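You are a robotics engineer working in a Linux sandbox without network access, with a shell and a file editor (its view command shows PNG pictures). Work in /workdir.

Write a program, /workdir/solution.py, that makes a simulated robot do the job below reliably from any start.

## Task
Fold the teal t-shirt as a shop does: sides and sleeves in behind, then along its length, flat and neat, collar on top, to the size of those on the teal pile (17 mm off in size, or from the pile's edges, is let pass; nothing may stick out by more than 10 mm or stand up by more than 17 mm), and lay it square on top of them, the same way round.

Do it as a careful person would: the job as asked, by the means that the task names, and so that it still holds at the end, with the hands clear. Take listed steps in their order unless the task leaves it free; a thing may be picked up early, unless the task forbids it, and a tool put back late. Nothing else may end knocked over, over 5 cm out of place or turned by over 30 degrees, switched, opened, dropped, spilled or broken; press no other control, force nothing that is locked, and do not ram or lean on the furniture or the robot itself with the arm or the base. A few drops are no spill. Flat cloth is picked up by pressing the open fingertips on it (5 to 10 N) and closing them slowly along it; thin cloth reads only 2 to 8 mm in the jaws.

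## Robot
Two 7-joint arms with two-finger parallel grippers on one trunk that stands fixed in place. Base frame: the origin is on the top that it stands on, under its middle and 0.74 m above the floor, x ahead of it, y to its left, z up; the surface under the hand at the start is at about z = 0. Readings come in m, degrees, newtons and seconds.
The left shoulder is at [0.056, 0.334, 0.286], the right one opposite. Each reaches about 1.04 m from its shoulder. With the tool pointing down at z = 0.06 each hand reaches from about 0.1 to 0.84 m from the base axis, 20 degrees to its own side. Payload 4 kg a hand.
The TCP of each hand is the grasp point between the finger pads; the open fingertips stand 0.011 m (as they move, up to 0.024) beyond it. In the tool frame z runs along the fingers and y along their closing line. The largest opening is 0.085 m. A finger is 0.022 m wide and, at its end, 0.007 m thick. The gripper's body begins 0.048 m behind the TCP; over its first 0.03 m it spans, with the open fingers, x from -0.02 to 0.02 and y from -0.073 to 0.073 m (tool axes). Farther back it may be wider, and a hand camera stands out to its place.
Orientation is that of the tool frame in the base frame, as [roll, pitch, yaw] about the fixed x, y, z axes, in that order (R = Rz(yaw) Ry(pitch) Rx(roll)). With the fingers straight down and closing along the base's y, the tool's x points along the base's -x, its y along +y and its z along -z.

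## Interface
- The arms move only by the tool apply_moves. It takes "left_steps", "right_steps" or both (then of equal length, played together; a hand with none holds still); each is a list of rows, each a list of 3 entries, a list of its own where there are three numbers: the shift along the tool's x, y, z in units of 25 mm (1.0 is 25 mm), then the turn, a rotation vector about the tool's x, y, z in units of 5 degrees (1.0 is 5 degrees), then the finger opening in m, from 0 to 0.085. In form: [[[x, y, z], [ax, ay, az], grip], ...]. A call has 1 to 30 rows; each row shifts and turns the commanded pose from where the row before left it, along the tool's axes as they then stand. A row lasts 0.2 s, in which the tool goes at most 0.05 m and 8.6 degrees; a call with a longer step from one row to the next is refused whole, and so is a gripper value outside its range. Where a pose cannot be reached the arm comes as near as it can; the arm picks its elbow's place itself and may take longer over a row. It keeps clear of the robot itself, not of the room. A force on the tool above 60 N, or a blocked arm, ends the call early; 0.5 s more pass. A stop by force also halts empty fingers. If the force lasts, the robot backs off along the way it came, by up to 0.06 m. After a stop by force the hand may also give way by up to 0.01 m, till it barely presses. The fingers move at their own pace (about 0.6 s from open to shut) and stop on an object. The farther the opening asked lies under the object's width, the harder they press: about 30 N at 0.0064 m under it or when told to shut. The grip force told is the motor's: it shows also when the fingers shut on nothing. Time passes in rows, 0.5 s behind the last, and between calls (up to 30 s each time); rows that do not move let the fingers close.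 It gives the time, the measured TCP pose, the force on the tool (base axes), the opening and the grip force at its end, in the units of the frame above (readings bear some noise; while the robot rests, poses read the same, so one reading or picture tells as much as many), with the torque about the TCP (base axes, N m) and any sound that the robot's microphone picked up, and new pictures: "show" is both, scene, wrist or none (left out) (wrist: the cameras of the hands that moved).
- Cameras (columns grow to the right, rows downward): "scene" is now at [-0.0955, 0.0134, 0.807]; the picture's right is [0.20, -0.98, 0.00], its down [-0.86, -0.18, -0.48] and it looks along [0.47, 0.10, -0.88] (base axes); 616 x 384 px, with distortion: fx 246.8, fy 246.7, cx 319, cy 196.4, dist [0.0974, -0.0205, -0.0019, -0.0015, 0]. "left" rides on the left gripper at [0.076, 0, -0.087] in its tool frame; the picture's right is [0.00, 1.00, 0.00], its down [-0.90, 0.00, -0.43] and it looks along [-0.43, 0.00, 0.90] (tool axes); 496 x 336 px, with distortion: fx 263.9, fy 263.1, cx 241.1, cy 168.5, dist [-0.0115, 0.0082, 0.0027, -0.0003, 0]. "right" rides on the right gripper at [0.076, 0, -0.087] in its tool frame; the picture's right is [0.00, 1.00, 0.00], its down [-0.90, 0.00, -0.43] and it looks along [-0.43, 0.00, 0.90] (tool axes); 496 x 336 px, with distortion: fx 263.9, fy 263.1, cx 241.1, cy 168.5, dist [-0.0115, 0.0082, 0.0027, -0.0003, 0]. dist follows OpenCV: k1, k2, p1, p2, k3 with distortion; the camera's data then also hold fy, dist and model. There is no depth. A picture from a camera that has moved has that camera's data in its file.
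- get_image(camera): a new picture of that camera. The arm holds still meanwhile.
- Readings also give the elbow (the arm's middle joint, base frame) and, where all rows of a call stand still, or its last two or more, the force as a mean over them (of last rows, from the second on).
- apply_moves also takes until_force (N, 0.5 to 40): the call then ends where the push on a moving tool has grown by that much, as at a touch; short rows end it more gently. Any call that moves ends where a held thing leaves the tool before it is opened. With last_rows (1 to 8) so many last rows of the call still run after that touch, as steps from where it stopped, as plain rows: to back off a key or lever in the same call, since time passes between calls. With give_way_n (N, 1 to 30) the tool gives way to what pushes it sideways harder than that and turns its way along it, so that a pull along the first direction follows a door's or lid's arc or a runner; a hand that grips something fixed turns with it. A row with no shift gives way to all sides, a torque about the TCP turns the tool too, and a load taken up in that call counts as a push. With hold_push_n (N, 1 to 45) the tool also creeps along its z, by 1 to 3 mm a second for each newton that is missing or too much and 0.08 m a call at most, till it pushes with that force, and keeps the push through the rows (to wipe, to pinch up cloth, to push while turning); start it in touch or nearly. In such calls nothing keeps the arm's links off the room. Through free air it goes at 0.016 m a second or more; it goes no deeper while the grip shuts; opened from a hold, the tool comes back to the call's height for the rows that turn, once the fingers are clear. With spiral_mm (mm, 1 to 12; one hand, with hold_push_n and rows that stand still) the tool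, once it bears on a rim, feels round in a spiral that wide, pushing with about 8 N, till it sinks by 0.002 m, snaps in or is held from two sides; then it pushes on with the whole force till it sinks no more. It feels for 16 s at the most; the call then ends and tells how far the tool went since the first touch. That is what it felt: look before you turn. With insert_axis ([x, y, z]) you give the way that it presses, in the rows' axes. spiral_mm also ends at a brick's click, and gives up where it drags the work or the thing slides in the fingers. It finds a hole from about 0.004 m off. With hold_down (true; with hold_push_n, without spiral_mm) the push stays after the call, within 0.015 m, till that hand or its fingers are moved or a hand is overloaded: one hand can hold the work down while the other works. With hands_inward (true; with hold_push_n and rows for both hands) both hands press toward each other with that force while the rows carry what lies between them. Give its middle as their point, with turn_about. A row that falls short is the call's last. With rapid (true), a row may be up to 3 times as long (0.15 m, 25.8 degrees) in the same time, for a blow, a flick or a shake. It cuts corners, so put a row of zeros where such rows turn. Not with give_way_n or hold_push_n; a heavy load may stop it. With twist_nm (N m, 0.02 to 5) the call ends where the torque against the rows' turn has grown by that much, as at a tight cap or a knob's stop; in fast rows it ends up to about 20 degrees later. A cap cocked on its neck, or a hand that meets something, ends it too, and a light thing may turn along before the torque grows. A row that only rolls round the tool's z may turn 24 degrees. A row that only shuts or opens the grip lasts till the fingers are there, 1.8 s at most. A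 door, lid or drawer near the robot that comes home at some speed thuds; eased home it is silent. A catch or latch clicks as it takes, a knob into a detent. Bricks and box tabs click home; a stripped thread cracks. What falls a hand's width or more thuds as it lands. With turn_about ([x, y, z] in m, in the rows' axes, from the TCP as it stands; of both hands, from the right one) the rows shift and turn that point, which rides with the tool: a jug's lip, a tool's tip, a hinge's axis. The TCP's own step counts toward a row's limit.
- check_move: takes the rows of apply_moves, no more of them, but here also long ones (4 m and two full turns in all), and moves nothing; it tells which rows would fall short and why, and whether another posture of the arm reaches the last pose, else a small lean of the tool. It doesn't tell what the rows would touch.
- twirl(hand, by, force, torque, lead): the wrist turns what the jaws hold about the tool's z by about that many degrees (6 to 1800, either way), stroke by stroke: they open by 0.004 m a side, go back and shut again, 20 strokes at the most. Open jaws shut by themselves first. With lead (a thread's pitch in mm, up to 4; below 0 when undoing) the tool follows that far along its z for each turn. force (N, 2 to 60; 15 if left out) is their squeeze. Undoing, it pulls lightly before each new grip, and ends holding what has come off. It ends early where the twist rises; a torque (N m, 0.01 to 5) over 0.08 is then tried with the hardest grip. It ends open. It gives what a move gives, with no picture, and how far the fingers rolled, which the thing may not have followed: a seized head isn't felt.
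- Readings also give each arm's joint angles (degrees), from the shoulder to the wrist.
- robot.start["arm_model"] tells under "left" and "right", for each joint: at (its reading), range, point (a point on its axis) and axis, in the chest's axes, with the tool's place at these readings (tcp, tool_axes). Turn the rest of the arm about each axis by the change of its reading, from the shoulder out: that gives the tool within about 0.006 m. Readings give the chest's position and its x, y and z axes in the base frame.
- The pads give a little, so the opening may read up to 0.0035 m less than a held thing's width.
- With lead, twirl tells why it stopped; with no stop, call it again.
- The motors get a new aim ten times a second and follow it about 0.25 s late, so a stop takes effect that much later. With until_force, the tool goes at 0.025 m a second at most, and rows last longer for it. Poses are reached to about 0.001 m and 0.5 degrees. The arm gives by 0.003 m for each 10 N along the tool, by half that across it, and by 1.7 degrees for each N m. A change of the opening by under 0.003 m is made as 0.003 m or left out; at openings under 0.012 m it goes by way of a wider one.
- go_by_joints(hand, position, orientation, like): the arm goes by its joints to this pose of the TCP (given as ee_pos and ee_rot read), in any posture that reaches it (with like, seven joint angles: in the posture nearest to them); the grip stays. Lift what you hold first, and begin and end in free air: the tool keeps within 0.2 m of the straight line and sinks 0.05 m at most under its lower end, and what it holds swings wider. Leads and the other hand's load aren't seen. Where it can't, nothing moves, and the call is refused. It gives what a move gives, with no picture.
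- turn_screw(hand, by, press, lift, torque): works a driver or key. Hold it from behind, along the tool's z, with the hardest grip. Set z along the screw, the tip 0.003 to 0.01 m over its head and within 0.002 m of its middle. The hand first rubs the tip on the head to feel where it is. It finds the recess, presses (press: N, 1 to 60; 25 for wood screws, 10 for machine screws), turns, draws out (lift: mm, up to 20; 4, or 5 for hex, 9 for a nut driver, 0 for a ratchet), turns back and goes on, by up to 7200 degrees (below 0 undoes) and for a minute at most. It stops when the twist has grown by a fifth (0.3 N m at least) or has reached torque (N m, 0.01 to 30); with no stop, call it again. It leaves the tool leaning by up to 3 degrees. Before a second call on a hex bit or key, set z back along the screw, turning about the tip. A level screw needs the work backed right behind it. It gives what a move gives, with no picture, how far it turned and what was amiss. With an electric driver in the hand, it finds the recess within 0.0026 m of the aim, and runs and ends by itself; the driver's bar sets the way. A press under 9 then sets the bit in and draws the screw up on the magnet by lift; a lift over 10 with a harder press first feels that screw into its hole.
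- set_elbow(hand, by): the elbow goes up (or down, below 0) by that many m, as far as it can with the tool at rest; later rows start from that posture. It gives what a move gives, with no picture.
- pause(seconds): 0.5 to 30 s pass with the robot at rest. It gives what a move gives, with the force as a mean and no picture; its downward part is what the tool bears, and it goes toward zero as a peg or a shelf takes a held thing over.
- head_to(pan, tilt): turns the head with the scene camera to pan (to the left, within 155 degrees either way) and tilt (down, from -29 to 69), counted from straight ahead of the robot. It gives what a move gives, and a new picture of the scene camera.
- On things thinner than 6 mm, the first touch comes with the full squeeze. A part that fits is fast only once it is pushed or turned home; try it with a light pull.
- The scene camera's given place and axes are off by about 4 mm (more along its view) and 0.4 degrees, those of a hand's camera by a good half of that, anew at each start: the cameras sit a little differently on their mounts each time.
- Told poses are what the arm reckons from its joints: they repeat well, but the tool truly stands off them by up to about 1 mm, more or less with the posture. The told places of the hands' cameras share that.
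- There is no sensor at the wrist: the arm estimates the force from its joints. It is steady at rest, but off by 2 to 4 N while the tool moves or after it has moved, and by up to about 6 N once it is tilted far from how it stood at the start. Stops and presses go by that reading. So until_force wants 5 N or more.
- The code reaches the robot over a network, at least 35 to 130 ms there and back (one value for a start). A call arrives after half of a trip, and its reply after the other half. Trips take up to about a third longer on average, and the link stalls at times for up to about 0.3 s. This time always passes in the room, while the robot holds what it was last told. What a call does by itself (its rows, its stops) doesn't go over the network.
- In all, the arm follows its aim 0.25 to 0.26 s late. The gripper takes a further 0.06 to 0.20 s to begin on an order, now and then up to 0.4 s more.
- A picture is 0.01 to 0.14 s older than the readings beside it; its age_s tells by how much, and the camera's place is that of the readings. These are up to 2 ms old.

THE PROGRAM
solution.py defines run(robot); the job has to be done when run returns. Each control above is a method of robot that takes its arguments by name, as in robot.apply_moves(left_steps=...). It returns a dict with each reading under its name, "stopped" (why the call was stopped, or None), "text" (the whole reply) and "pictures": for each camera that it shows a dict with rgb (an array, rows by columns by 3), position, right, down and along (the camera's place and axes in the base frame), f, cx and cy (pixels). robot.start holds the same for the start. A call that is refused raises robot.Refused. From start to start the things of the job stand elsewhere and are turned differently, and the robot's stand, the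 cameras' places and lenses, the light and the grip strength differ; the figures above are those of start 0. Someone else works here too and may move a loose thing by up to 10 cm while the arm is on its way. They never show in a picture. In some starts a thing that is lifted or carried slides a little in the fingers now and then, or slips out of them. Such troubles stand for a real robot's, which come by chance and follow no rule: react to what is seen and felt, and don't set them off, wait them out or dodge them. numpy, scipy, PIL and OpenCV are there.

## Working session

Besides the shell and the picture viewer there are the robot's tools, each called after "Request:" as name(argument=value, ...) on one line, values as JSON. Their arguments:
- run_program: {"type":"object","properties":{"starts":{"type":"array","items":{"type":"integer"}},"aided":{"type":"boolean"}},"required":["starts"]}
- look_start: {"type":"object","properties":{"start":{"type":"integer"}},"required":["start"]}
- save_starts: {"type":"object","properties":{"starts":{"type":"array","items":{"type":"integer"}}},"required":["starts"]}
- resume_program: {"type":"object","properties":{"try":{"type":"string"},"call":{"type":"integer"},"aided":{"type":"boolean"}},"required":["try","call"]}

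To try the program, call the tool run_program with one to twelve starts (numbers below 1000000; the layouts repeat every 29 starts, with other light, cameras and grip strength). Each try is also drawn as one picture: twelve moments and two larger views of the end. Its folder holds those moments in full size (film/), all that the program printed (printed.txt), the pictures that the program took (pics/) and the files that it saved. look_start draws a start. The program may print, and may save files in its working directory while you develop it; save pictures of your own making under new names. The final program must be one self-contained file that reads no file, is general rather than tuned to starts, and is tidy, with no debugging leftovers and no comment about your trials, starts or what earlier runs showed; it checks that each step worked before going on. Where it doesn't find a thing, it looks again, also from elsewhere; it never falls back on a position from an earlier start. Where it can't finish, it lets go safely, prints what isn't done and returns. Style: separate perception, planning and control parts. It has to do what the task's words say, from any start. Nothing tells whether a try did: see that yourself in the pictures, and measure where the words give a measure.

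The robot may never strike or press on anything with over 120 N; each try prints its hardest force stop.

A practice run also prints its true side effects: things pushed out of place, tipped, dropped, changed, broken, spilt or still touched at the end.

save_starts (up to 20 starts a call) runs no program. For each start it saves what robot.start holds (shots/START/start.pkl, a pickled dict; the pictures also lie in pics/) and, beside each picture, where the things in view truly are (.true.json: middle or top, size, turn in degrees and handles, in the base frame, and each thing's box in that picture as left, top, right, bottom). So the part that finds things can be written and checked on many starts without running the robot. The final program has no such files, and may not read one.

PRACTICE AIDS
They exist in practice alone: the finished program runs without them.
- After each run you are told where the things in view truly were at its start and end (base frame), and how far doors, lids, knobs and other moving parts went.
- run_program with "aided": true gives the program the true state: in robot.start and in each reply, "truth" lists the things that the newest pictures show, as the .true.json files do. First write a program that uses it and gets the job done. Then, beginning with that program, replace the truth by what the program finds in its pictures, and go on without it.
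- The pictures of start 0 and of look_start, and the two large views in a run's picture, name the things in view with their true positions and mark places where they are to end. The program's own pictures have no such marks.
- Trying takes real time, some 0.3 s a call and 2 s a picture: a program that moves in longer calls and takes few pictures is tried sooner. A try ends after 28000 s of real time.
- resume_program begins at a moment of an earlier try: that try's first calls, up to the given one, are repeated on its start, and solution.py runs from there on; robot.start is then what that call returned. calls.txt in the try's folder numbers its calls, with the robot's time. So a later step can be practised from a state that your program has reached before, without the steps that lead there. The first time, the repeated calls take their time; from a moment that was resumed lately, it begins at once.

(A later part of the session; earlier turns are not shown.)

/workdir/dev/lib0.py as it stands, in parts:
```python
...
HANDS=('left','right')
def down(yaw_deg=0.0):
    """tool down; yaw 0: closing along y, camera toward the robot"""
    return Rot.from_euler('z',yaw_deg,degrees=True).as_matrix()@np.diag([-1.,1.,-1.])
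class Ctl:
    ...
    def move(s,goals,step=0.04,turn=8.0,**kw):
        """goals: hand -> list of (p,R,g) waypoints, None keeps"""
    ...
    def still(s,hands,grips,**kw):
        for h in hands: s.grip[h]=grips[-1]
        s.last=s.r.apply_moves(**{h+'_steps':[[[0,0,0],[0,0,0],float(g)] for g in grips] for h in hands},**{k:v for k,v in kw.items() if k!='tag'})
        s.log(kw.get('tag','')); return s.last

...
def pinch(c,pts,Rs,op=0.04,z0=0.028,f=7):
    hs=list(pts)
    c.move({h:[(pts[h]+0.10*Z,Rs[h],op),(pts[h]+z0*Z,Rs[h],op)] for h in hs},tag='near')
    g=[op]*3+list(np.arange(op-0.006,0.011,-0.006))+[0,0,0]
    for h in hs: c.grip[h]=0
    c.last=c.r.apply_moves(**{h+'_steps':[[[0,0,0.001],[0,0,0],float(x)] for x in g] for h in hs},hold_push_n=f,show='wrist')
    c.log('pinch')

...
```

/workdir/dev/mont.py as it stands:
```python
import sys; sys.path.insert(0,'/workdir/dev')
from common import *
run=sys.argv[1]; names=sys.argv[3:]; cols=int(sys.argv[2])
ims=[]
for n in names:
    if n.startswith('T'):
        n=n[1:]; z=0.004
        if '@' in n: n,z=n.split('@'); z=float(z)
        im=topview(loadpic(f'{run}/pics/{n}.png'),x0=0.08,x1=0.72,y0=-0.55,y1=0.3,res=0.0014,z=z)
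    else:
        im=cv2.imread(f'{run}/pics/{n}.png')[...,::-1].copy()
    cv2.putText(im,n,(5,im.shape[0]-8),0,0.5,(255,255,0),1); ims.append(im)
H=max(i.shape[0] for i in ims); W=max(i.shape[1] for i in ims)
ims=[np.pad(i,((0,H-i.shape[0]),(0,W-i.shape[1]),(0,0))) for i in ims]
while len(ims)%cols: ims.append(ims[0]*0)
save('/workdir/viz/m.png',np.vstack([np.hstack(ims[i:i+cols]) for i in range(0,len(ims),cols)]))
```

Request:
resume_program(try="005_start6", call=15, aided=true)

```text
start 6: the program ran to its end; ended at 63 s after 10 calls; force stops 0; side effects: none; picture: runs/006_start6/film.png
truly, at the start (base frame, m): teal t-shirt middle [0.384, 0.017, 0.002], its own corners (two of the hem, then the upper outer ends) [[0.615, -0.15, 0.002], [0.616, 0.183, 0.002], [0.27, 0.269, 0.003], [0.269, -0.235, 0.003]], the middle of its top edge [0.181, 0.017, 0.002], 100% lying open; folded teal t-shirt middle [0.383, -0.374, 0.031], turned 94.0 degrees; dye lot cards box middle [0.565, 0.385, 0.03], turned -90.0 degrees; folded teal t-shirt middle [0.371, -0.38, 0.01], turned 91.0 degrees; purple shade leaf middle [0.386, 0.495, 0.016], turned -91.0 degrees; orange shade leaf middle [0.312, 0.495, 0.016], turned -89.0 degrees; leaf rest middle [0.275, 0.495, 0.007], turned -90.0 degrees; blue shade leaf middle [0.238, 0.495, 0.016], turned -93.0 degrees
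truly, at the end (base frame, m): teal t-shirt middle [0.382, 0.02, 0.006], its own corners (two of the hem, then the upper outer ends) [[0.615, -0.035, 0.002], [0.601, 0.089, 0.002], [0.269, -0.016, 0.001], [0.267, 0.062, 0.006]], the middle of its top edge [0.182, 0.018, 0.002], 58% lying open; dye lot cards box middle [0.565, 0.385, 0.03], turned -90.0 degrees; folded teal t-shirt middle [0.383, -0.374, 0.031], turned 94.0 degrees; folded teal t-shirt middle [0.371, -0.38, 0.01], turned 91.0 degrees
    5] t=47.3 near stop=None 
     l p=[0.5857, -0.0554, 0.0296] r=[179.9, -0.1, 0.0] F=[1.3, 0.1, 3.0] j7=-26.4 gap=0.0405 gf=0.0 
     r p=[0.2149, -0.0478, 0.0279] r=[179.8, 0.3, -0.2] F=[-1.6, 0.1, 1.4] j7=-43.1 gap=0.04 gf=0.0
     TRUE [0.383, 0.013, 0.005] [[0.613, -0.105, 0.002], [0.605, 0.096, 0.002], [0.265, 0.003, 0.001], [0.259, -0.185, 0.002]] neck [0.184, 0.031, 0.002] top 0.023 0.73
[   34] t=51.3 pinch stop=None 
     l p=[0.5859, -0.0561, 0.0266] r=[179.7, -0.2, -0.1] F=[0.8, -1.5, 6.4] j7=-26.1 gap=0.0032 gf=41.4 
     r p=[0.2155, -0.0473, 0.0265] r=[-179.9, -0.1, -0.2] F=[-1.0, 0.9, 6.6] j7=-43.1 gap=0.0037 gf=40.9
     TRUE [0.381, 0.109, 0.071] [[0.613, 0.102, 0.12], [0.602, 0.095, 0.002], [0.265, 0.003, 0.002], [0.264, 0.091, 0.029]] neck [0.182, 0.125, 0.082] top 0.178 0.28
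[   51] t=53.7 apex stop=None 
     l p=[0.5838, 0.1116, 0.1867] r=[-179.7, 0.2, 0.1] F=[0.4, 0.4, 1.3] j7=-13.3 gap=0.0032 gf=40.9 
     r p=[0.2152, 0.1187, 0.1857] r=[179.7, 0.4, -0.2] F=[-0.1, 0.2, 0.6] j7=-61.6 gap=0.0037 gf=41.1
     TRUE [0.381, 0.02, 0.007] [[0.615, -0.037, 0.003], [0.601, 0.089, 0.002], [0.269, -0.016, 0.001], [0.267, 0.062, 0.006]] neck [0.182, 0.017, 0.002] top 0.028 0.55
[   68] t=57.0 lay stop=None 
     l p=[0.5848, -0.0676, 0.0354] r=[-179.9, -0.2, 0.0] F=[0.3, -0.2, 1.8] j7=-28.1 gap=0.0032 gf=40.5 
     r p=[0.2158, -0.0598, 0.0359] r=[179.9, -0.1, 0.2] F=[-0.2, 0.5, -0.2] j7=-43.5 gap=0.0037 gf=40.9
[   74] t=58.2 open stop=None 
     l p=[0.5856, -0.0673, 0.0355] r=[-180.0, -0.2, 0.1] F=[0.1, -0.5, 1.6] j7=-28.1 gap=0.0299 gf=0.0 
     r p=[0.2158, -0.0597, 0.0359] r=[179.9, -0.1, 0.2] F=[-0.6, 0.5, -0.1] j7=-43.5 gap=0.0304 gf=0.0
     TRUE [0.382, 0.02, 0.006] [[0.615, -0.035, 0.002], [0.601, 0.089, 0.002], [0.269, -0.016, 0.001], [0.267, 0.062, 0.006]] neck [0.182, 0.018, 0.002] top 0.022 0.58
[   82] t=60.2 above stop=None 
     l p=[0.5845, -0.0659, 0.251] r=[179.8, -0.5, 0.0] F=[0.9, -0.7, 2.6] j7=-32.1 gap=0.0851 gf=0.0 
     r p=[0.2152, -0.0591, 0.2503] r=[-179.9, -0.2, 0.2] F=[-1.0, -0.2, 1.3] j7=-58.0 gap=0.0849 gf=0.1
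     TRUE [0.382, 0.02, 0.006] [[0.615, -0.035, 0.002], [0.601, 0.089, 0.002], [0.269, -0.016, 0.001], [0.267, 0.062, 0.006]] neck [0.182, 0.018, 0.002] top 0.022 0.58
[   84] t=62.5 away stop=None 
     l p=[0.5016, 0.1492, 0.3512] r=[-179.9, 0.4, 0.0] F=[0.2, -0.2, 1.2] j7=-14.7 gap=0.0851 gf=0.1 
     r p=[0.5001, -0.1517, 0.3486] r=[-179.9, 0.2, -0.2] F=[-0.4, 0.3, -0.1] j7=-10.8 gap=0.0849 gf=0.0
```

```bash
cd /workdir; head -3 runs/006_start6/printed.txt | cut -c1-700; cat runs/006_start6/calls.txt | tail -3; ls runs/006_start6/pics | grep png | tr '\n' ' '
```

```text
{'stopped': None, 'text': 'left hand would fall short: row 1, 2 (row 1: the arm would meet the other arm; short by 0.006 m and 0.0 degrees; no clear posture reaches the last pose from here; it does with the tool turned by [0.0, -30.0, 0.0] degrees about the base axes)', 'left hand would fall short': 'row 1, 2 (row 1: the arm would meet the other arm; short by 0.006 m and 0.0 degrees; no clear posture reaches the last pose from here; it does with the tool turned by [0.0, -30.0, 0.0] degrees about the base axes)', 'truth': [{'name': 'teal t-shirt', 'centre': [0.382, 0.019, 0.004], 'corners': [[0.612, -0.123, 0.002], [0.614, 0.135, 0.017], [0.2, 0.142, 0.017], [0.264, -0.203, 0.002]], 'top_z': 
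{'stopped': None, 'text': 'every row is in reach', 'every row is in reach': '', 'truth': [{'name': 'teal t-shirt', 'centre': [0.382, 0.019, 0.004], 'corners': [[0.612, -0.123, 0.002], [0.614, 0.135, 0.017], [0.2, 0.142, 0.017], [0.264, -0.203, 0.002]], 'top_z': 0.021, 'own_corners': [[0.612, -0.123, 0.002], [0.606, 0.1, 0.002], [0.265, 0.005, 0.001], [0.264, -0.203, 0.002]], 'lies_open': 0.81, 'neck': [0.183, 0.051, 0.002]}, {'name': 'dye lot cards box', 'centre': [0.565, 0.385, 0.03], 'size': [0.19, 0.13, 0.06], 'yaw': -90.0, 'tilt': 0, 'foot_top_z': [0.0, 0.06]}, {'name': 'folded teal t-shirt', 'centre': [0.383, -0.374, 0.031], 'size': [0.189, 0.229, 0.021], 'yaw': 94.0, 'tilt': 0, 'foot_t
[    2] t=44.9 swap stop=None 
23 58.2 s apply_moves
24 60.2 s apply_moves
25 62.5 s apply_moves
022_left.png 022_right.png 022_scene.png 027_left.png 027_right.png 029_left.png 029_right.png 030_left.png 030_right.png 033_left.png 033_right.png 033_scene.png 034_left.png 034_right.png 034_scene.png 
```

```bash
cd /workdir; python3 dev/mont.py runs/006_start6 3 027_left 029_left 030_left 033_left 034_left 034_right
```

```text
(no output)
```

View /workdir/viz/m.png

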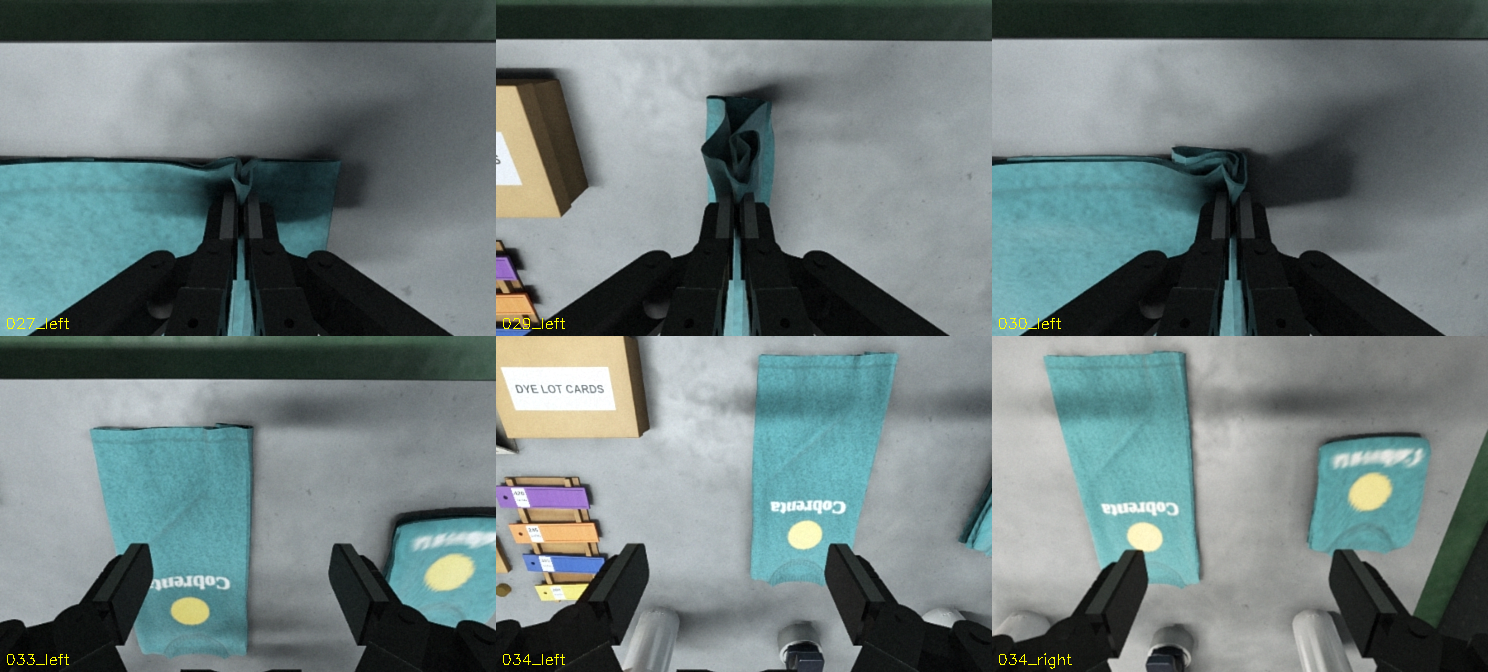

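```bash
cd /workdir; cat dev/lib0.py > solution.py; cat >> solution.py <<'E'
def run(robot):
    c=Ctl(robot)
    R=down(90)
    # left hand watches from the side
    c.move({'left':((0.42,0.33,0.16),Rot.from_euler('x',-35,degrees=True).as_matrix()@down(270),0.085),'right':((0.45,-0.15,0.25),R,0.05)},tag='swap')
    P=np.array([0.393,0.02,0])
    pinch(c,{'right':P},{'right':R},op=0.05,z0=0.03)
    robot.get_image(camera='left')
    c.move({'right':(P+0.14*Z,R,0)},step=0.025,tag='lift',show='both'); robot.get_image(camera='left')
    c.move({'right':(P+0.31*Z,R,0)},step=0.025,tag='lift',show='both'); robot.get_image(camera='left')
    a=np.radians(4); u=np.array([np.cos(a),np.sin(a),0]); R=down(94)
    C=np.array([0.383,-0.374,0.042]); E=C+u*(0.1145-0.02)
    c.move({'right':(E-0.225*u+(T+0.225)*Z,R,0)},step=0.02,tag='over',show='both')
    c.move({'right':[(E-0.02*u+(T+0.02)*Z,R,0),(E+(T+0.02)*Z,R,0)]},step=0.02,tag='lay',show='both')
    c.still(['right'],[0.035],tag='open')
    c.move({'right':(E+0.25*Z,R,0.085)},show='both',tag='above')
    c.move({'right':((0.45,-0.3,0.3),down(180),0.085)},show='both',tag='away')
E
```

```text
(no output)
```

Request:
resume_program(try="006_start6", call=25, aided=true)

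```text
start 6: the program ran to its end; ended at 95 s after 13 calls; force stops 0; side effects: none; picture: runs/007_start6/film.png
truly, at the start (base frame, m): teal t-shirt middle [0.384, 0.017, 0.002], its own corners (two of the hem, then the upper outer ends) [[0.615, -0.15, 0.002], [0.616, 0.183, 0.002], [0.27, 0.269, 0.003], [0.269, -0.235, 0.003]], the middle of its top edge [0.181, 0.017, 0.002], 100% lying open; folded teal t-shirt middle [0.383, -0.374, 0.031], turned 94.0 degrees; dye lot cards box middle [0.565, 0.385, 0.03], turned -90.0 degrees; folded teal t-shirt middle [0.371, -0.38, 0.01], turned 91.0 degrees; purple shade leaf middle [0.386, 0.495, 0.016], turned -91.0 degrees; orange shade leaf middle [0.312, 0.495, 0.016], turned -89.0 degrees; leaf rest middle [0.275, 0.495, 0.007], turned -90.0 degrees; blue shade leaf middle [0.238, 0.495, 0.016], turned -93.0 degrees
truly, at the end (base frame, m): teal t-shirt middle [0.369, -0.374, 0.06], its own corners (two of the hem, then the upper outer ends) [[0.336, -0.441, 0.043], [0.322, -0.31, 0.043], [0.256, -0.366, 0.029], [0.268, -0.439, 0.039]], the middle of its top edge [0.293, -0.391, 0.051], 28% lying open; dye lot cards box middle [0.565, 0.385, 0.03], turned -90.0 degrees; purple shade leaf middle [0.386, 0.495, 0.016], turned -91.0 degrees; orange shade leaf middle [0.312, 0.495, 0.016], turned -89.0 degrees; leaf rest middle [0.275, 0.495, 0.007], turned -90.0 degrees; blue shade leaf middle [0.238, 0.495, 0.016], turned -93.0 degrees; folded teal t-shirt middle [0.383, -0.374, 0.031], turned 94.0 degrees; folded teal t-shirt middle [0.371, -0.38, 0.01], turned 91.0 degrees; leaflet middle [0.559, 0.73, 0.133], turned -90.0 degrees; back cover middle [0.36, 0.73, 0.036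], turned -90.0 degrees
ft stop=None 
     l p=[0.4208, 0.3308, 0.1603] r=[180.0, 34.9, 89.6] F=[1.4, 0.5, 0.6] j7=-25.7 gap=0.0851 gf=0.1 
     r p=[0.3927, 0.0192, 0.1379] r=[179.9, -0.2, -90.0] F=[-0.2, 0.2, -0.3] j7=-107.7 gap=0.0053 gf=4.6
     TRUE [0.392, 0.018, 0.165] [[0.461, -0.042, 0.062], [0.457, 0.065, 0.063], [0.379, 0.023, 0.048], [0.389, -0.021, 0.055]] neck [0.373, 0.012, 0.093] top 0.305 0.15
[   56] t=80.0 lift stop=None 
     l p=[0.4208, 0.3308, 0.1603] r=[180.0, 34.9, 89.6] F=[1.4, 0.5, 0.7] j7=-25.7 gap=0.0851 gf=0.1 
     r p=[0.3929, 0.0199, 0.3099] r=[179.9, -0.1, -90.0] F=[-1.5, 0.7, -0.3] j7=-116.1 gap=0.0053 gf=5.1
     TRUE [0.251, -0.387, 0.144] [[0.327, -0.437, 0.043], [0.32, -0.319, 0.051], [0.232, -0.386, 0.028], [0.252, -0.427, 0.034]] neck [0.226, -0.398, 0.073] top 0.284 0.15
[   74] t=85.1 over stop=None 
     l p=[0.4208, 0.3308, 0.1603] r=[180.0, 34.9, 89.6] F=[1.5, 0.5, 0.8] j7=-25.7 gap=0.0851 gf=0.0 
     r p=[0.2526, -0.3839, 0.2889] r=[-179.9, 0.4, -86.1] F=[0.0, 0.4, 0.4] j7=-119.7 gap=0.0053 gf=5.5
     TRUE [0.37, -0.374, 0.061] [[0.335, -0.441, 0.043], [0.322, -0.31, 0.043], [0.256, -0.365, 0.028], [0.267, -0.439, 0.039]] neck [0.292, -0.391, 0.054] top 0.098 0.27
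[   93] t=89.1 lay stop=None 
     l p=[0.4208, 0.3308, 0.1604] r=[180.0, 34.9, 89.6] F=[1.4, 0.5, 0.7] j7=-25.7 gap=0.0851 gf=0.1 
     r p=[0.4775, -0.3671, 0.0862] r=[179.7, -0.2, -85.6] F=[-3.7, 0.3, 0.7] j7=-128.4 gap=0.0053 gf=5.2
[   98] t=90.3 open stop=None 
     l p=[0.4208, 0.3308, 0.1604] r=[180.0, 34.9, 89.6] F=[1.4, 0.5, 0.7] j7=-25.7 gap=0.0851 gf=0.2 
     r p=[0.478, -0.3675, 0.0866] r=[179.8, -0.2, -85.6] F=[-2.2, 0.0, 0.5] j7=-128.3 gap=0.0352 gf=0.0
     TRUE [0.369, -0.374, 0.06] [[0.336, -0.441, 0.043], [0.322, -0.31, 0.043], [0.256, -0.366, 0.029], [0.268, -0.439, 0.039]] neck [0.293, -0.391, 0.051] top 0.097 0.28
[  103] t=92.1 above stop=None 
     l p=[0.4208, 0.3308, 0.1603] r=[180.0, 34.9, 89.6] F=[1.4, 0.5, 0.8] j7=-25.7 gap=0.0851 gf=0.1 
     r p=[0.4774, -0.3664, 0.2917] r=[-179.8, -0.3, -86.1] F=[0.1, 1.0, 0.7] j7=-113.3 gap=0.0851 gf=0.1
     TRUE [0.369, -0.374, 0.06] [[0.336, -0.441, 0.043], [0.322, -0.31, 0.043], [0.256, -0.366, 0.029], [0.268, -0.439, 0.039]] neck [0.293, -0.391, 0.051] top 0.097 0.28
[  105] t=94.9 away stop=None 
     l p=[0.4208, 0.3308, 0.1604] r=[180.0, 34.9, 89.6] F=[1.3, 0.5, 0.7] j7=-25.7 gap=0.0851 gf=0.0 
     r p=[0.4499, -0.3004, 0.3001] r=[-180.0, -0.1, 0.0] F=[-0.5, 0.6, -0.7] j7=-53.0 gap=0.0851 gf=0.1
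```

```bash
cd /workdir; ls runs/007_start6/pics | grep png | tr '\n' ' '; cat > dev/last.py <<'E'
import sys,glob,os,subprocess
run=sys.argv[1]; cols=sys.argv[2]; pat=sys.argv[3].split(',')
names=[os.path.basename(f)[:-4] for f in sorted(glob.glob(run+'/pics/*.png')) if any(p in f for p in pat)]
if len(sys.argv)>4: names=eval('names['+sys.argv[4]+']')
print(names)
subprocess.run(['python3','/workdir/dev/mont.py',run,cols]+names)
E
python3 dev/last.py runs/007_start6 3 _left.png,_right.png 2:
```

```text
037_left.png 037_right.png 037_scene.png 041_right.png 043_left.png 044_right.png 044_scene.png 045_left.png 046_right.png 046_scene.png 047_left.png 048_right.png 048_scene.png 049_right.png 049_scene.png 051_right.png 051_scene.png 052_right.png 052_scene.png ['041_right', '043_left', '044_right', '045_left', '046_right', '047_left', '048_right', '049_right', '051_right', '052_right']
```

View /workdir/viz/m.png

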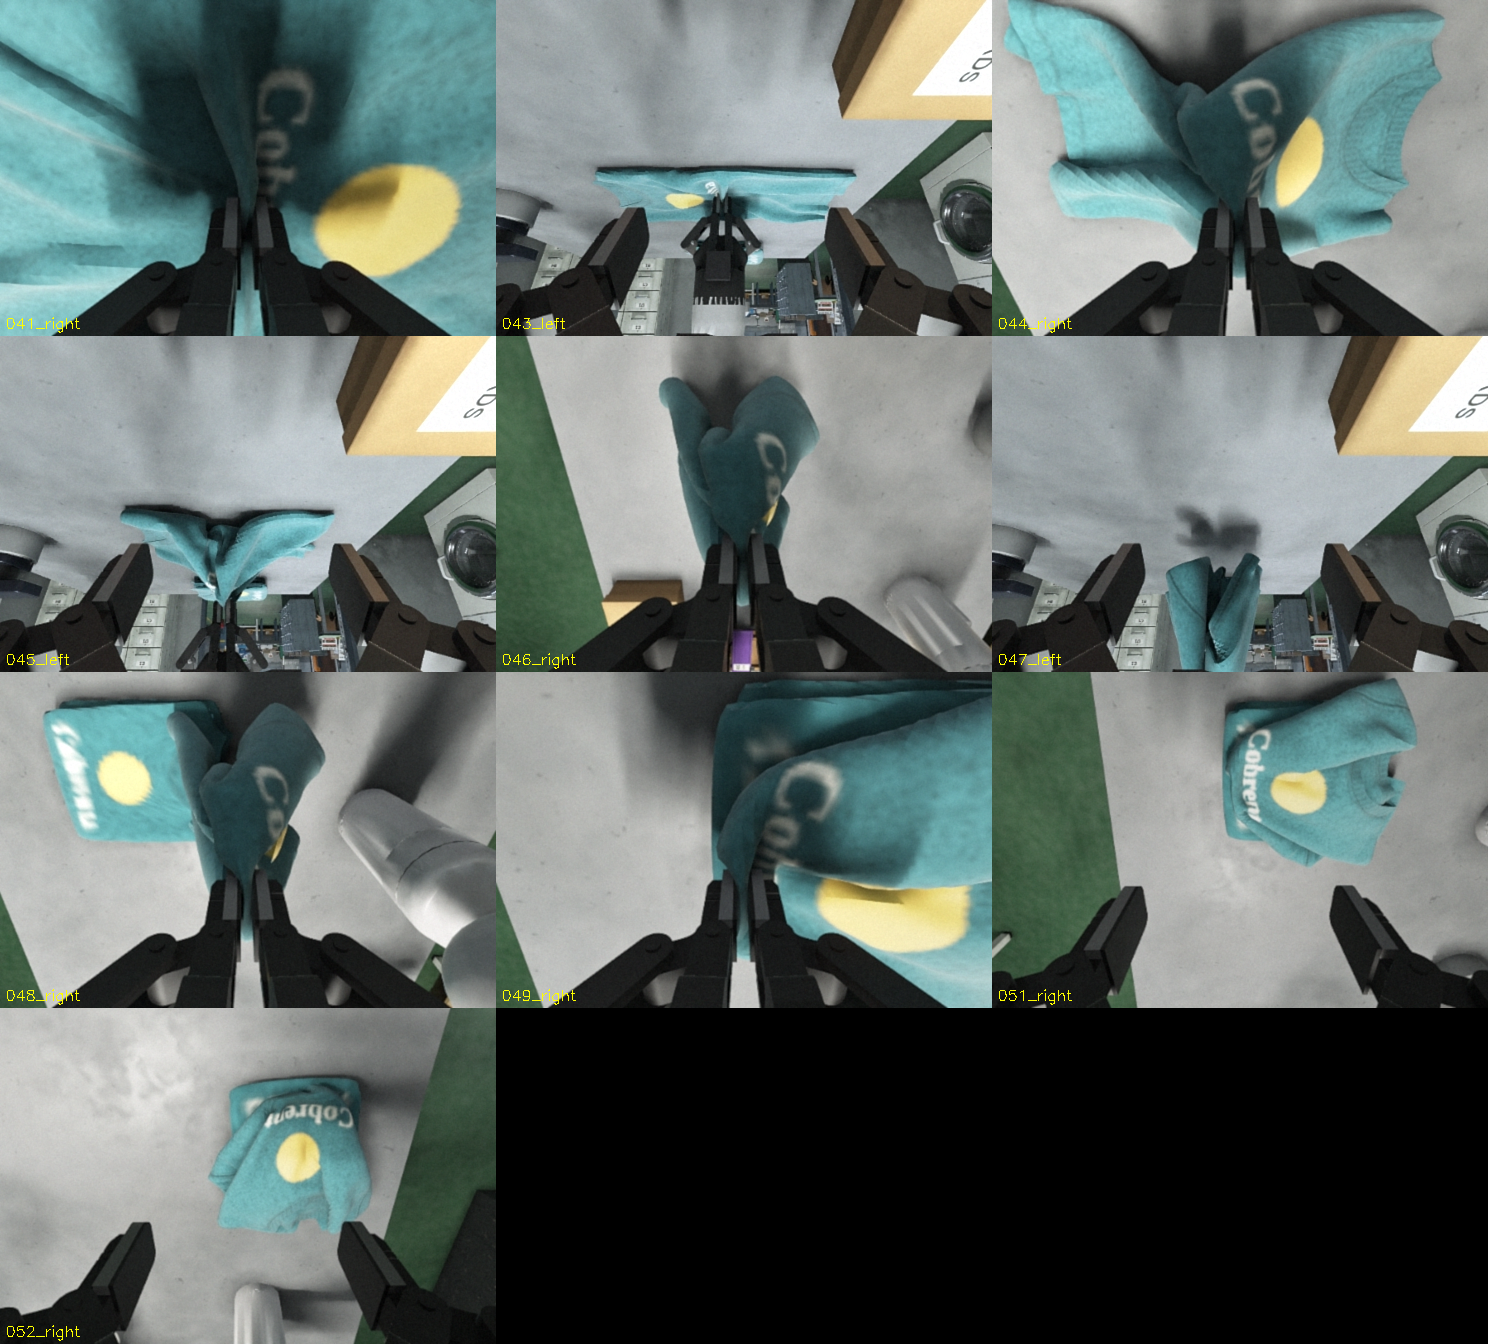

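```bash
cd /workdir; cat dev/lib0.py > solution.py; cat >> solution.py <<'E'
def run(robot):
    c=Ctl(robot)
    Rs={'left':down(270),'right':down(90)}
    c.move({'left':((0.42,0.15,0.2),Rs['left'],0.05),'right':((0.42,-0.12,0.2),Rs['right'],0.05)},tag='swap')
    P={'left':np.array([0.393,0.018+0.07,0]),'right':np.array([0.393,0.018-0.07,0])}
    pinch(c,P,Rs,op=0.05,z0=0.032)
    def go(*ds,**k): c.move({h:[(P[h]+d,Rs[h],0) for d in ds] for h in P},**k)
    go(0.14*Z,step=0.025,tag='lift',show='both')
    go(0.27*Z,step=0.025,tag='lift',show='both')
    go((T+0.22)*Z-0.10*X,(T+0.02)*Z+0.10*X,(T+0.02)*Z+0.125*X,step=0.02,tag='lay',show='both')
    c.still(HANDS,[0.035],tag='open')
    c.move({h:(P[h]+0.125*X+0.25*Z,Rs[h],0.085) for h in P},show='both',tag='above')
    c.move({'left':((0.45,0.15,0.3),down(180),0.085),'right':((0.45,-0.15,0.3),down(180),0.085)},show='both',tag='away')
E
```

```text
(no output)
```

Request:
resume_program(try="006_start6", call=25, aided=true)

```text
start 6: the program ran to its end; ended at 92 s after 9 calls; force stops 0; side effects: none; picture: runs/008_start6/film.png
truly, at the start (base frame, m): teal t-shirt middle [0.384, 0.017, 0.002], its own corners (two of the hem, then the upper outer ends) [[0.615, -0.15, 0.002], [0.616, 0.183, 0.002], [0.27, 0.269, 0.003], [0.269, -0.235, 0.003]], the middle of its top edge [0.181, 0.017, 0.002], 100% lying open; folded teal t-shirt middle [0.383, -0.374, 0.031], turned 94.0 degrees; dye lot cards box middle [0.565, 0.385, 0.03], turned -90.0 degrees; folded teal t-shirt middle [0.371, -0.38, 0.01], turned 91.0 degrees; purple shade leaf middle [0.386, 0.495, 0.016], turned -91.0 degrees; orange shade leaf middle [0.312, 0.495, 0.016], turned -89.0 degrees; leaf rest middle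 [0.275, 0.495, 0.007], turned -90.0 degrees; blue shade leaf middle [0.238, 0.495, 0.016], turned -93.0 degrees
truly, at the end (base frame, m): teal t-shirt middle [0.447, 0.021, 0.013], its own corners (two of the hem, then the upper outer ends) [[0.352, -0.042, 0.018], [0.354, 0.097, 0.005], [0.407, 0.036, 0.005], [0.402, 0.021, 0.007]], the middle of its top edge [0.333, 0.019, 0.002], 31% lying open; folded teal t-shirt middle [0.383, -0.374, 0.031], turned 94.0 degrees; dye lot cards box middle [0.565, 0.385, 0.03], turned -90.0 degrees; folded teal t-shirt middle [0.371, -0.38, 0.01], turned 91.0 degrees
.7 pinch stop=None 
     l p=[0.3938, 0.0873, 0.0294] r=[179.8, 0.3, 89.7] F=[-0.5, -1.9, 7.2] j7=-94.6 gap=0.0076 gf=17.3 
     r p=[0.3935, -0.0517, 0.0284] r=[-179.8, 0.2, -89.8] F=[-1.1, 0.3, 7.2] j7=-90.2 gap=0.0071 gf=14.6
     TRUE [0.392, 0.021, 0.047] [[0.526, -0.029, 0.002], [0.516, 0.086, 0.002], [0.381, -0.003, 0.001], [0.359, 0.056, 0.013]] neck [0.262, 0.021, 0.002] top 0.136 0.37
[   78] t=78.3 lift stop=None 
     l p=[0.3922, 0.0873, 0.1388] r=[-179.8, -0.2, 90.3] F=[1.2, 0.6, 0.6] j7=-104.6 gap=0.0076 gf=16.6 
     r p=[0.3928, -0.0521, 0.1378] r=[179.9, -0.3, -90.4] F=[-0.3, 0.9, 0.4] j7=-100.8 gap=0.0071 gf=14.9
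     TRUE [0.395, 0.02, 0.161] [[0.408, -0.046, 0.048], [0.401, 0.088, 0.055], [0.408, 0.038, 0.108], [0.394, 0.025, 0.112]] neck [0.372, 0.019, 0.054] top 0.267 0.11
[   89] t=80.2 lift stop=None 
     l p=[0.3932, 0.0884, 0.2698] r=[-179.9, -0.1, 89.9] F=[1.1, -0.3, 1.3] j7=-112.4 gap=0.0076 gf=16.3 
     r p=[0.3923, -0.0527, 0.2694] r=[179.9, -0.1, -89.9] F=[0.6, 0.6, 0.0] j7=-108.7 gap=0.0071 gf=14.1
     TRUE [0.447, 0.021, 0.014] [[0.353, -0.043, 0.02], [0.354, 0.097, 0.005], [0.408, 0.036, 0.005], [0.403, 0.021, 0.007]] neck [0.333, 0.019, 0.002] top 0.042 0.29
[  114] t=85.4 lay stop=None 
     l p=[0.5183, 0.088, 0.0447] r=[-179.8, -0.1, 89.8] F=[-0.5, -0.8, 0.8] j7=-94.2 gap=0.0076 gf=17.3 
     r p=[0.5189, -0.051, 0.0441] r=[-179.9, 0.1, -89.9] F=[-1.0, -0.7, 0.5] j7=-91.6 gap=0.0071 gf=14.8
[  119] t=86.6 open stop=None 
     l p=[0.518, 0.088, 0.0448] r=[179.7, -0.1, 89.9] F=[-0.4, -0.5, 0.8] j7=-94.2 gap=0.0357 gf=0.1 
     r p=[0.519, -0.0506, 0.0442] r=[-179.9, 0.1, -89.9] F=[-0.5, -0.1, 1.1] j7=-91.7 gap=0.0352 gf=0.1
     TRUE [0.447, 0.021, 0.013] [[0.352, -0.042, 0.018], [0.354, 0.097, 0.005], [0.407, 0.036, 0.005], [0.402, 0.021, 0.007]] neck [0.333, 0.019, 0.002] top 0.037 0.31
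[  125] t=88.6 above stop=None 
     l p=[0.5183, 0.0885, 0.2505] r=[-179.9, 0.1, 90.4] F=[0.9, -0.9, 2.2] j7=-102.5 gap=0.0849 gf=0.0 
     r p=[0.5175, -0.052, 0.2506] r=[-179.8, 0.0, -89.8] F=[-0.9, 0.5, 0.5] j7=-100.4 gap=0.0851 gf=0.1
     TRUE [0.447, 0.021, 0.013] [[0.352, -0.042, 0.018], [0.354, 0.097, 0.005], [0.407, 0.036, 0.005], [0.402, 0.021, 0.007]] neck [0.333, 0.019, 0.002] top 0.037 0.31
[  128] t=91.6 away stop=None 
     l p=[0.4505, 0.1494, 0.3] r=[179.9, -0.1, -0.2] F=[1.0, -0.7, 0.4] j7=-19.4 gap=0.0849 gf=0.1 
     r p=[0.45, -0.1497, 0.2993] r=[-179.8, 0.1, 0.0] F=[0.2, -0.3, 1.0] j7=-15.0 gap=0.0851 gf=0.0
```

```bash
cd /workdir; R=$(ls -d runs/* | tail -1); head -12 $R/printed.txt | cut -c1-200; tail -1 $R/calls.txt; python3 dev/last.py $R 3 _left.png,_right.png 2:
```

```text
[    2] t=65.5 swap stop=None 
     l p=[0.4201, 0.1509, 0.2003] r=[180.0, -0.1, 89.9] F=[1.1, 0.2, 1.2] j7=-98.9 gap=0.0504 gf=0.1 
     r p=[0.4199, -0.1195, 0.2005] r=[-180.0, -0.1, -90.1] F=[-0.7, 0.0, 1.0] j7=-95.0 gap=0.0499 gf=0.1
[    4] t=67.3 near stop=None 
     l p=[0.3927, 0.087, 0.0315] r=[-180.0, -0.1, 89.8] F=[0.6, -0.7, 2.4] j7=-95.4 gap=0.0504 gf=0.0 
     r p=[0.393, -0.0522, 0.0309] r=[179.9, -0.3, -90.0] F=[0.0, -0.3, 1.1] j7=-91.1 gap=0.0499 gf=0.1
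     TRUE [0.385, 0.021, 0.006] [[0.59, -0.035, 0.002], [0.578, 0.087, 0.002], [0.29, -0.015, 0.001], [0.289, 0.063, 0.006]] neck [0.204, 0.02, 0.002] top 0.027 0.52
[   67] t=76.7 pinch stop=None 
     l p=[0.3938, 0.0873, 0.0294] r=[179.8, 0.3, 89.7] F=[-0.5, -1.9, 7.2] j7=-94.6 gap=0.0076 gf=17.3 
     r p=[0.3935, -0.0517, 0.0284] r=[-179.8, 0.2, -89.8] F=[-1.1, 0.3, 7.2] j7=-90.2 gap=0.0071 gf=14.6
     TRUE [0.392, 0.021, 0.047] [[0.526, -0.029, 0.002], [0.516, 0.086, 0.002], [0.381, -0.003, 0.001], [0.359, 0.056, 0.013]] neck [0.262, 0.021, 0.002] top 0.136 0.37
[   78] t=78.3 lift stop=None 
34 91.6 s apply_moves
['041_left', '041_right', '043_left', '043_right', '044_left', '044_right', '045_left', '045_right', '047_left', '047_right', '048_left', '048_right']
```

View /workdir/viz/m.png

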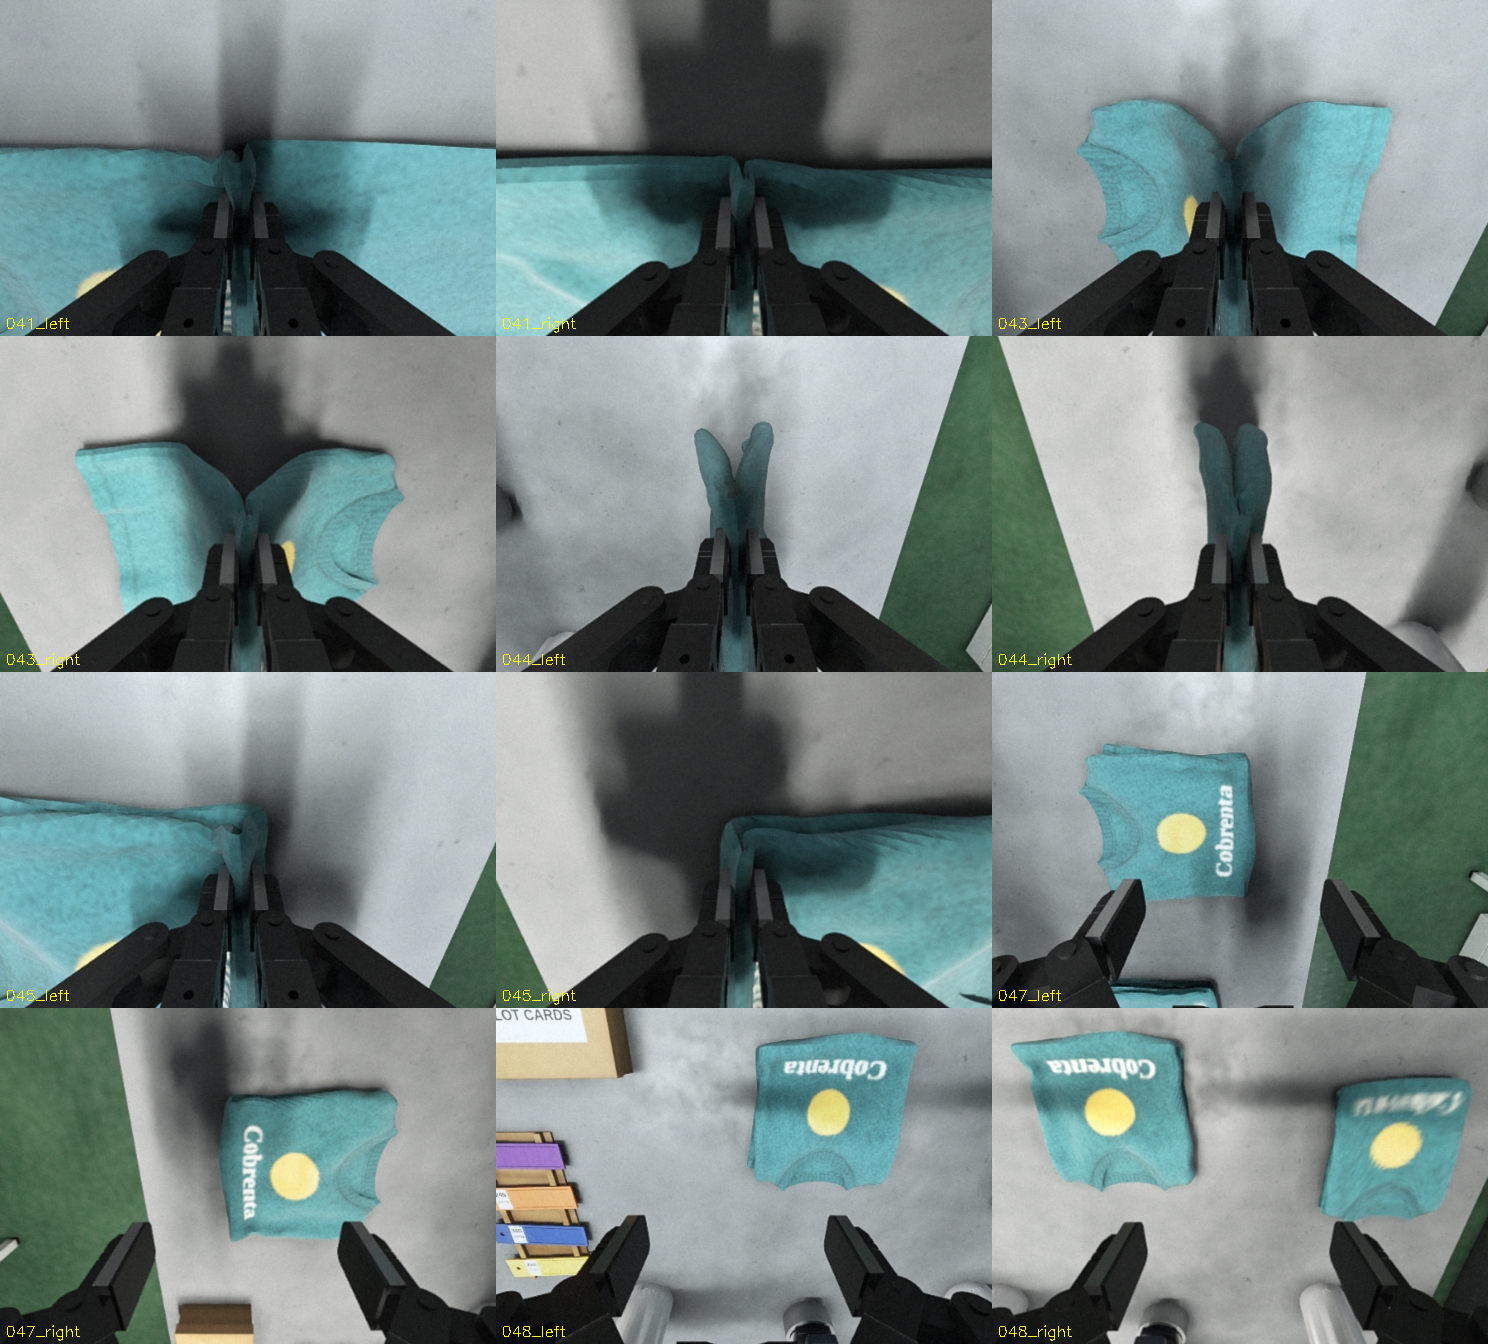

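```bash
cd /workdir; cat > dev/reach.py <<'E'
import json,numpy as np
from scipy.spatial.transform import Rotation as Rot
S=np.array([0.058,0.333,0.286]); L=0.309+0.024
for s in range(29):
    t=json.load(open(f'shots/{s}/pics/000_scene.true.json'))['things']
    p=max([x for x in t if x['name'].startswith('folded')],key=lambda x:x['centre'][2])
    sh=[x for x in t if x['name']=='teal t-shirt'][0]
    a=np.radians(p['yaw']-90); u=np.array([np.cos(a),np.sin(a),0]); v=np.array([-u[1],u[0],0]); Z=np.array([0,0,1.])
    C=np.array(p['centre']); C[2]=0.062
    P=C+0.10*u+0.065*v
    out=[]
    for th,ph in[(0,0),(20,0),(30,0),(45,0),(60,0),(45,15),(45,30),(60,30)]:
        d=Rot.from_rotvec(-v*np.radians(ph)).apply(np.cos(np.radians(th))*Z+np.sin(np.radians(th))*v)
        out.append(np.linalg.norm(P+L*d-S))
    N=C-0.12*u
    near=min(np.linalg.norm((N+k*v)[:2]-[0.06,-0.33]) for k in(0.065,-0.065))
    print(s,p['centre'][:2],p['yaw']-90,' '.join(f'{o:.3f}' for o in out),'| near %.3f'%near,'neck',sh['neck'][:2])
E
python3 dev/reach.py; cat dev/lib0.py > solution.py; cat >> solution.py <<'E'
def run(robot):
    c=Ctl(robot)
    R=down(90)
    c.move({'left':((0.42,0.33,0.16),Rot.from_euler('x',-35,degrees=True).as_matrix()@down(270),0.085),'right':((0.5,-0.1,0.2),R,0.06)},tag='swap')
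    P=np.array([0.535,0.02,0])
    pinch(c,{'right':P},{'right':R},op=0.06,z0=0.04)
    robot.get_image(camera='left')
    c.move({'right':[(P+0.045*Z,R,0),(P+0.045*Z+0.06*X,R,0)]},step=0.015,tag='drag',show='both'); robot.get_image(camera='left')
    c.move({'right':(P+0.15*Z-0.04*X,R,0)},step=0.025,tag='lift',show='both'); robot.get_image(camera='left')
    c.move({'right':(P+0.31*Z-0.15*X,R,0)},step=0.025,tag='lift',show='both'); robot.get_image(camera='left')
    a=np.radians(4); u=np.array([np.cos(a),np.sin(a),0]); R=down(94)
    C=np.array([0.383,-0.374,0.042]); E=C+u*(0.1145-0.02)
    c.move({'right':(E-0.225*u+(T+0.225)*Z,R,0)},step=0.025,tag='over',show='both')
    c.move({'right':[(E-0.02*u+(T+0.02)*Z,R,0),(E+(T+0.02)*Z,R,0)]},step=0.02,tag='lay',show='both')
    c.still(['right'],[0.035],tag='open')
    c.move({'right':(E+0.25*Z,R,0.085)},show='both',tag='above')
    c.move({'right':((0.45,-0.3,0.3),down(180),0.085)},show='both',tag='away')
E
```

```text
0 [0.528, -0.328] -5.0 0.842 0.769 0.738 0.702 0.682 0.648 0.599 0.609 | near 0.347 neck [0.173, 0.047]
1 [0.38, -0.352] 1.0 0.756 0.662 0.619 0.566 0.534 0.523 0.488 0.476 | near 0.203 neck [0.196, 0.032]
2 [0.501, -0.336] 1.0 0.817 0.733 0.696 0.651 0.625 0.602 0.559 0.558 | near 0.325 neck [0.193, -0.025]
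3 [0.511, -0.411] 0.0 0.882 0.796 0.757 0.709 0.679 0.662 0.622 0.616 | near 0.331 neck [0.195, 0.002]
4 [0.517, -0.342] 8.0 0.818 0.725 0.683 0.631 0.599 0.588 0.552 0.541 | near 0.331 neck [0.202, 0.028]
5 [0.471, -0.38] -21.0 0.875 0.820 0.797 0.772 0.761 0.714 0.660 0.683 | near 0.284 neck [0.19, 0.015]
6 [0.383, -0.374] 4.0 0.769 0.671 0.625 0.569 0.533 0.530 0.499 0.481 | near 0.199 neck [0.181, 0.017]
7 [0.296, -0.301] 5.0 0.661 0.558 0.511 0.451 0.415 0.415 0.389 0.368 | near 0.131 neck [0.14, 0.071]
8 [0.501, -0.24] 11.0 0.729 0.639 0.598 0.549 0.520 0.503 0.464 0.458 | near 0.336 neck [0.219, 0.104]
9 [0.57, -0.489] 4.0 0.971 0.879 0.837 0.784 0.750 0.742 0.706 0.693 | near 0.399 neck [0.209, -0.112]
10 [0.465, -0.428] 19.0 0.829 0.719 0.667 0.600 0.555 0.579 0.565 0.528 | near 0.281 neck [0.161, -0.07]
11 [0.427, -0.432] 16.0 0.817 0.708 0.656 0.590 0.545 0.567 0.552 0.516 | near 0.245 neck [0.2, -0.068]
12 [0.409, -0.375] 10.0 0.772 0.669 0.621 0.560 0.521 0.527 0.502 0.477 | near 0.220 neck [0.187, -0.007]
13 [0.355, -0.377] 15.0 0.735 0.624 0.572 0.505 0.461 0.484 0.470 0.434 | near 0.163 neck [0.154, 0.006]
14 [0.509, -0.35] -12.0 0.859 0.794 0.767 0.736 0.720 0.680 0.629 0.644 | near 0.323 neck [0.245, 0.052]
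15 [0.413, -0.285] -3.0 0.730 0.649 0.613 0.571 0.548 0.520 0.475 0.479 | near 0.230 neck [0.118, 0.088]
16 [0.362, -0.442] 13.0 0.798 0.688 0.636 0.568 0.523 0.547 0.534 0.497 | near 0.186 neck [0.154, -0.066]
17 [0.493, -0.367] -4.0 0.846 0.766 0.731 0.689 0.665 0.638 0.593 0.596 | near 0.320 neck [0.167, -0.001]
18 [0.39, -0.396] -12.0 0.824 0.746 0.712 0.671 0.648 0.619 0.573 0.578 | near 0.225 neck [0.188, 0.015]
19 [0.363, -0.4] 2.0 0.785 0.686 0.640 0.583 0.547 0.545 0.515 0.496 | near 0.181 neck [0.129, -0.008]
20 [0.496, -0.412] -5.0 0.884 0.803 0.767 0.724 0.698 0.674 0.630 0.631 | near 0.322 neck [0.266, 0.004]
21 [0.48, -0.388] -3.0 0.852 0.768 0.731 0.686 0.659 0.637 0.594 0.593 | near 0.304 neck [0.135, -0.023]
22 [0.485, -0.362] -15.0 0.858 0.796 0.769 0.740 0.725 0.683 0.631 0.648 | near 0.299 neck [0.17, -0.015]
23 [0.408, -0.325] 0.0 0.752 0.663 0.623 0.575 0.546 0.528 0.489 0.483 | near 0.236 neck [0.157, 0.063]
24 [0.45, -0.4] 8.0 0.820 0.720 0.674 0.616 0.579 0.580 0.550 0.530 | near 0.263 neck [0.163, -0.014]
25 [0.439, -0.364] 10.0 0.781 0.680 0.633 0.574 0.537 0.539 0.511 0.489 | near 0.250 neck [0.197, -0.019]
26 [0.504, -0.401] 1.0 0.868 0.780 0.741 0.692 0.662 0.646 0.606 0.600 | near 0.323 neck [0.126, -0.029]
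27 [0.285, -0.354] 3.0 0.705 0.602 0.553 0.493 0.454 0.459 0.434 0.410 | near 0.107 neck [0.073, 0.03]
28 [0.564, -0.399] -5.0 0.918 0.843 0.810 0.771 0.748 0.719 0.672 0.677 | near 0.390 neck [0.2, -0.036]
```

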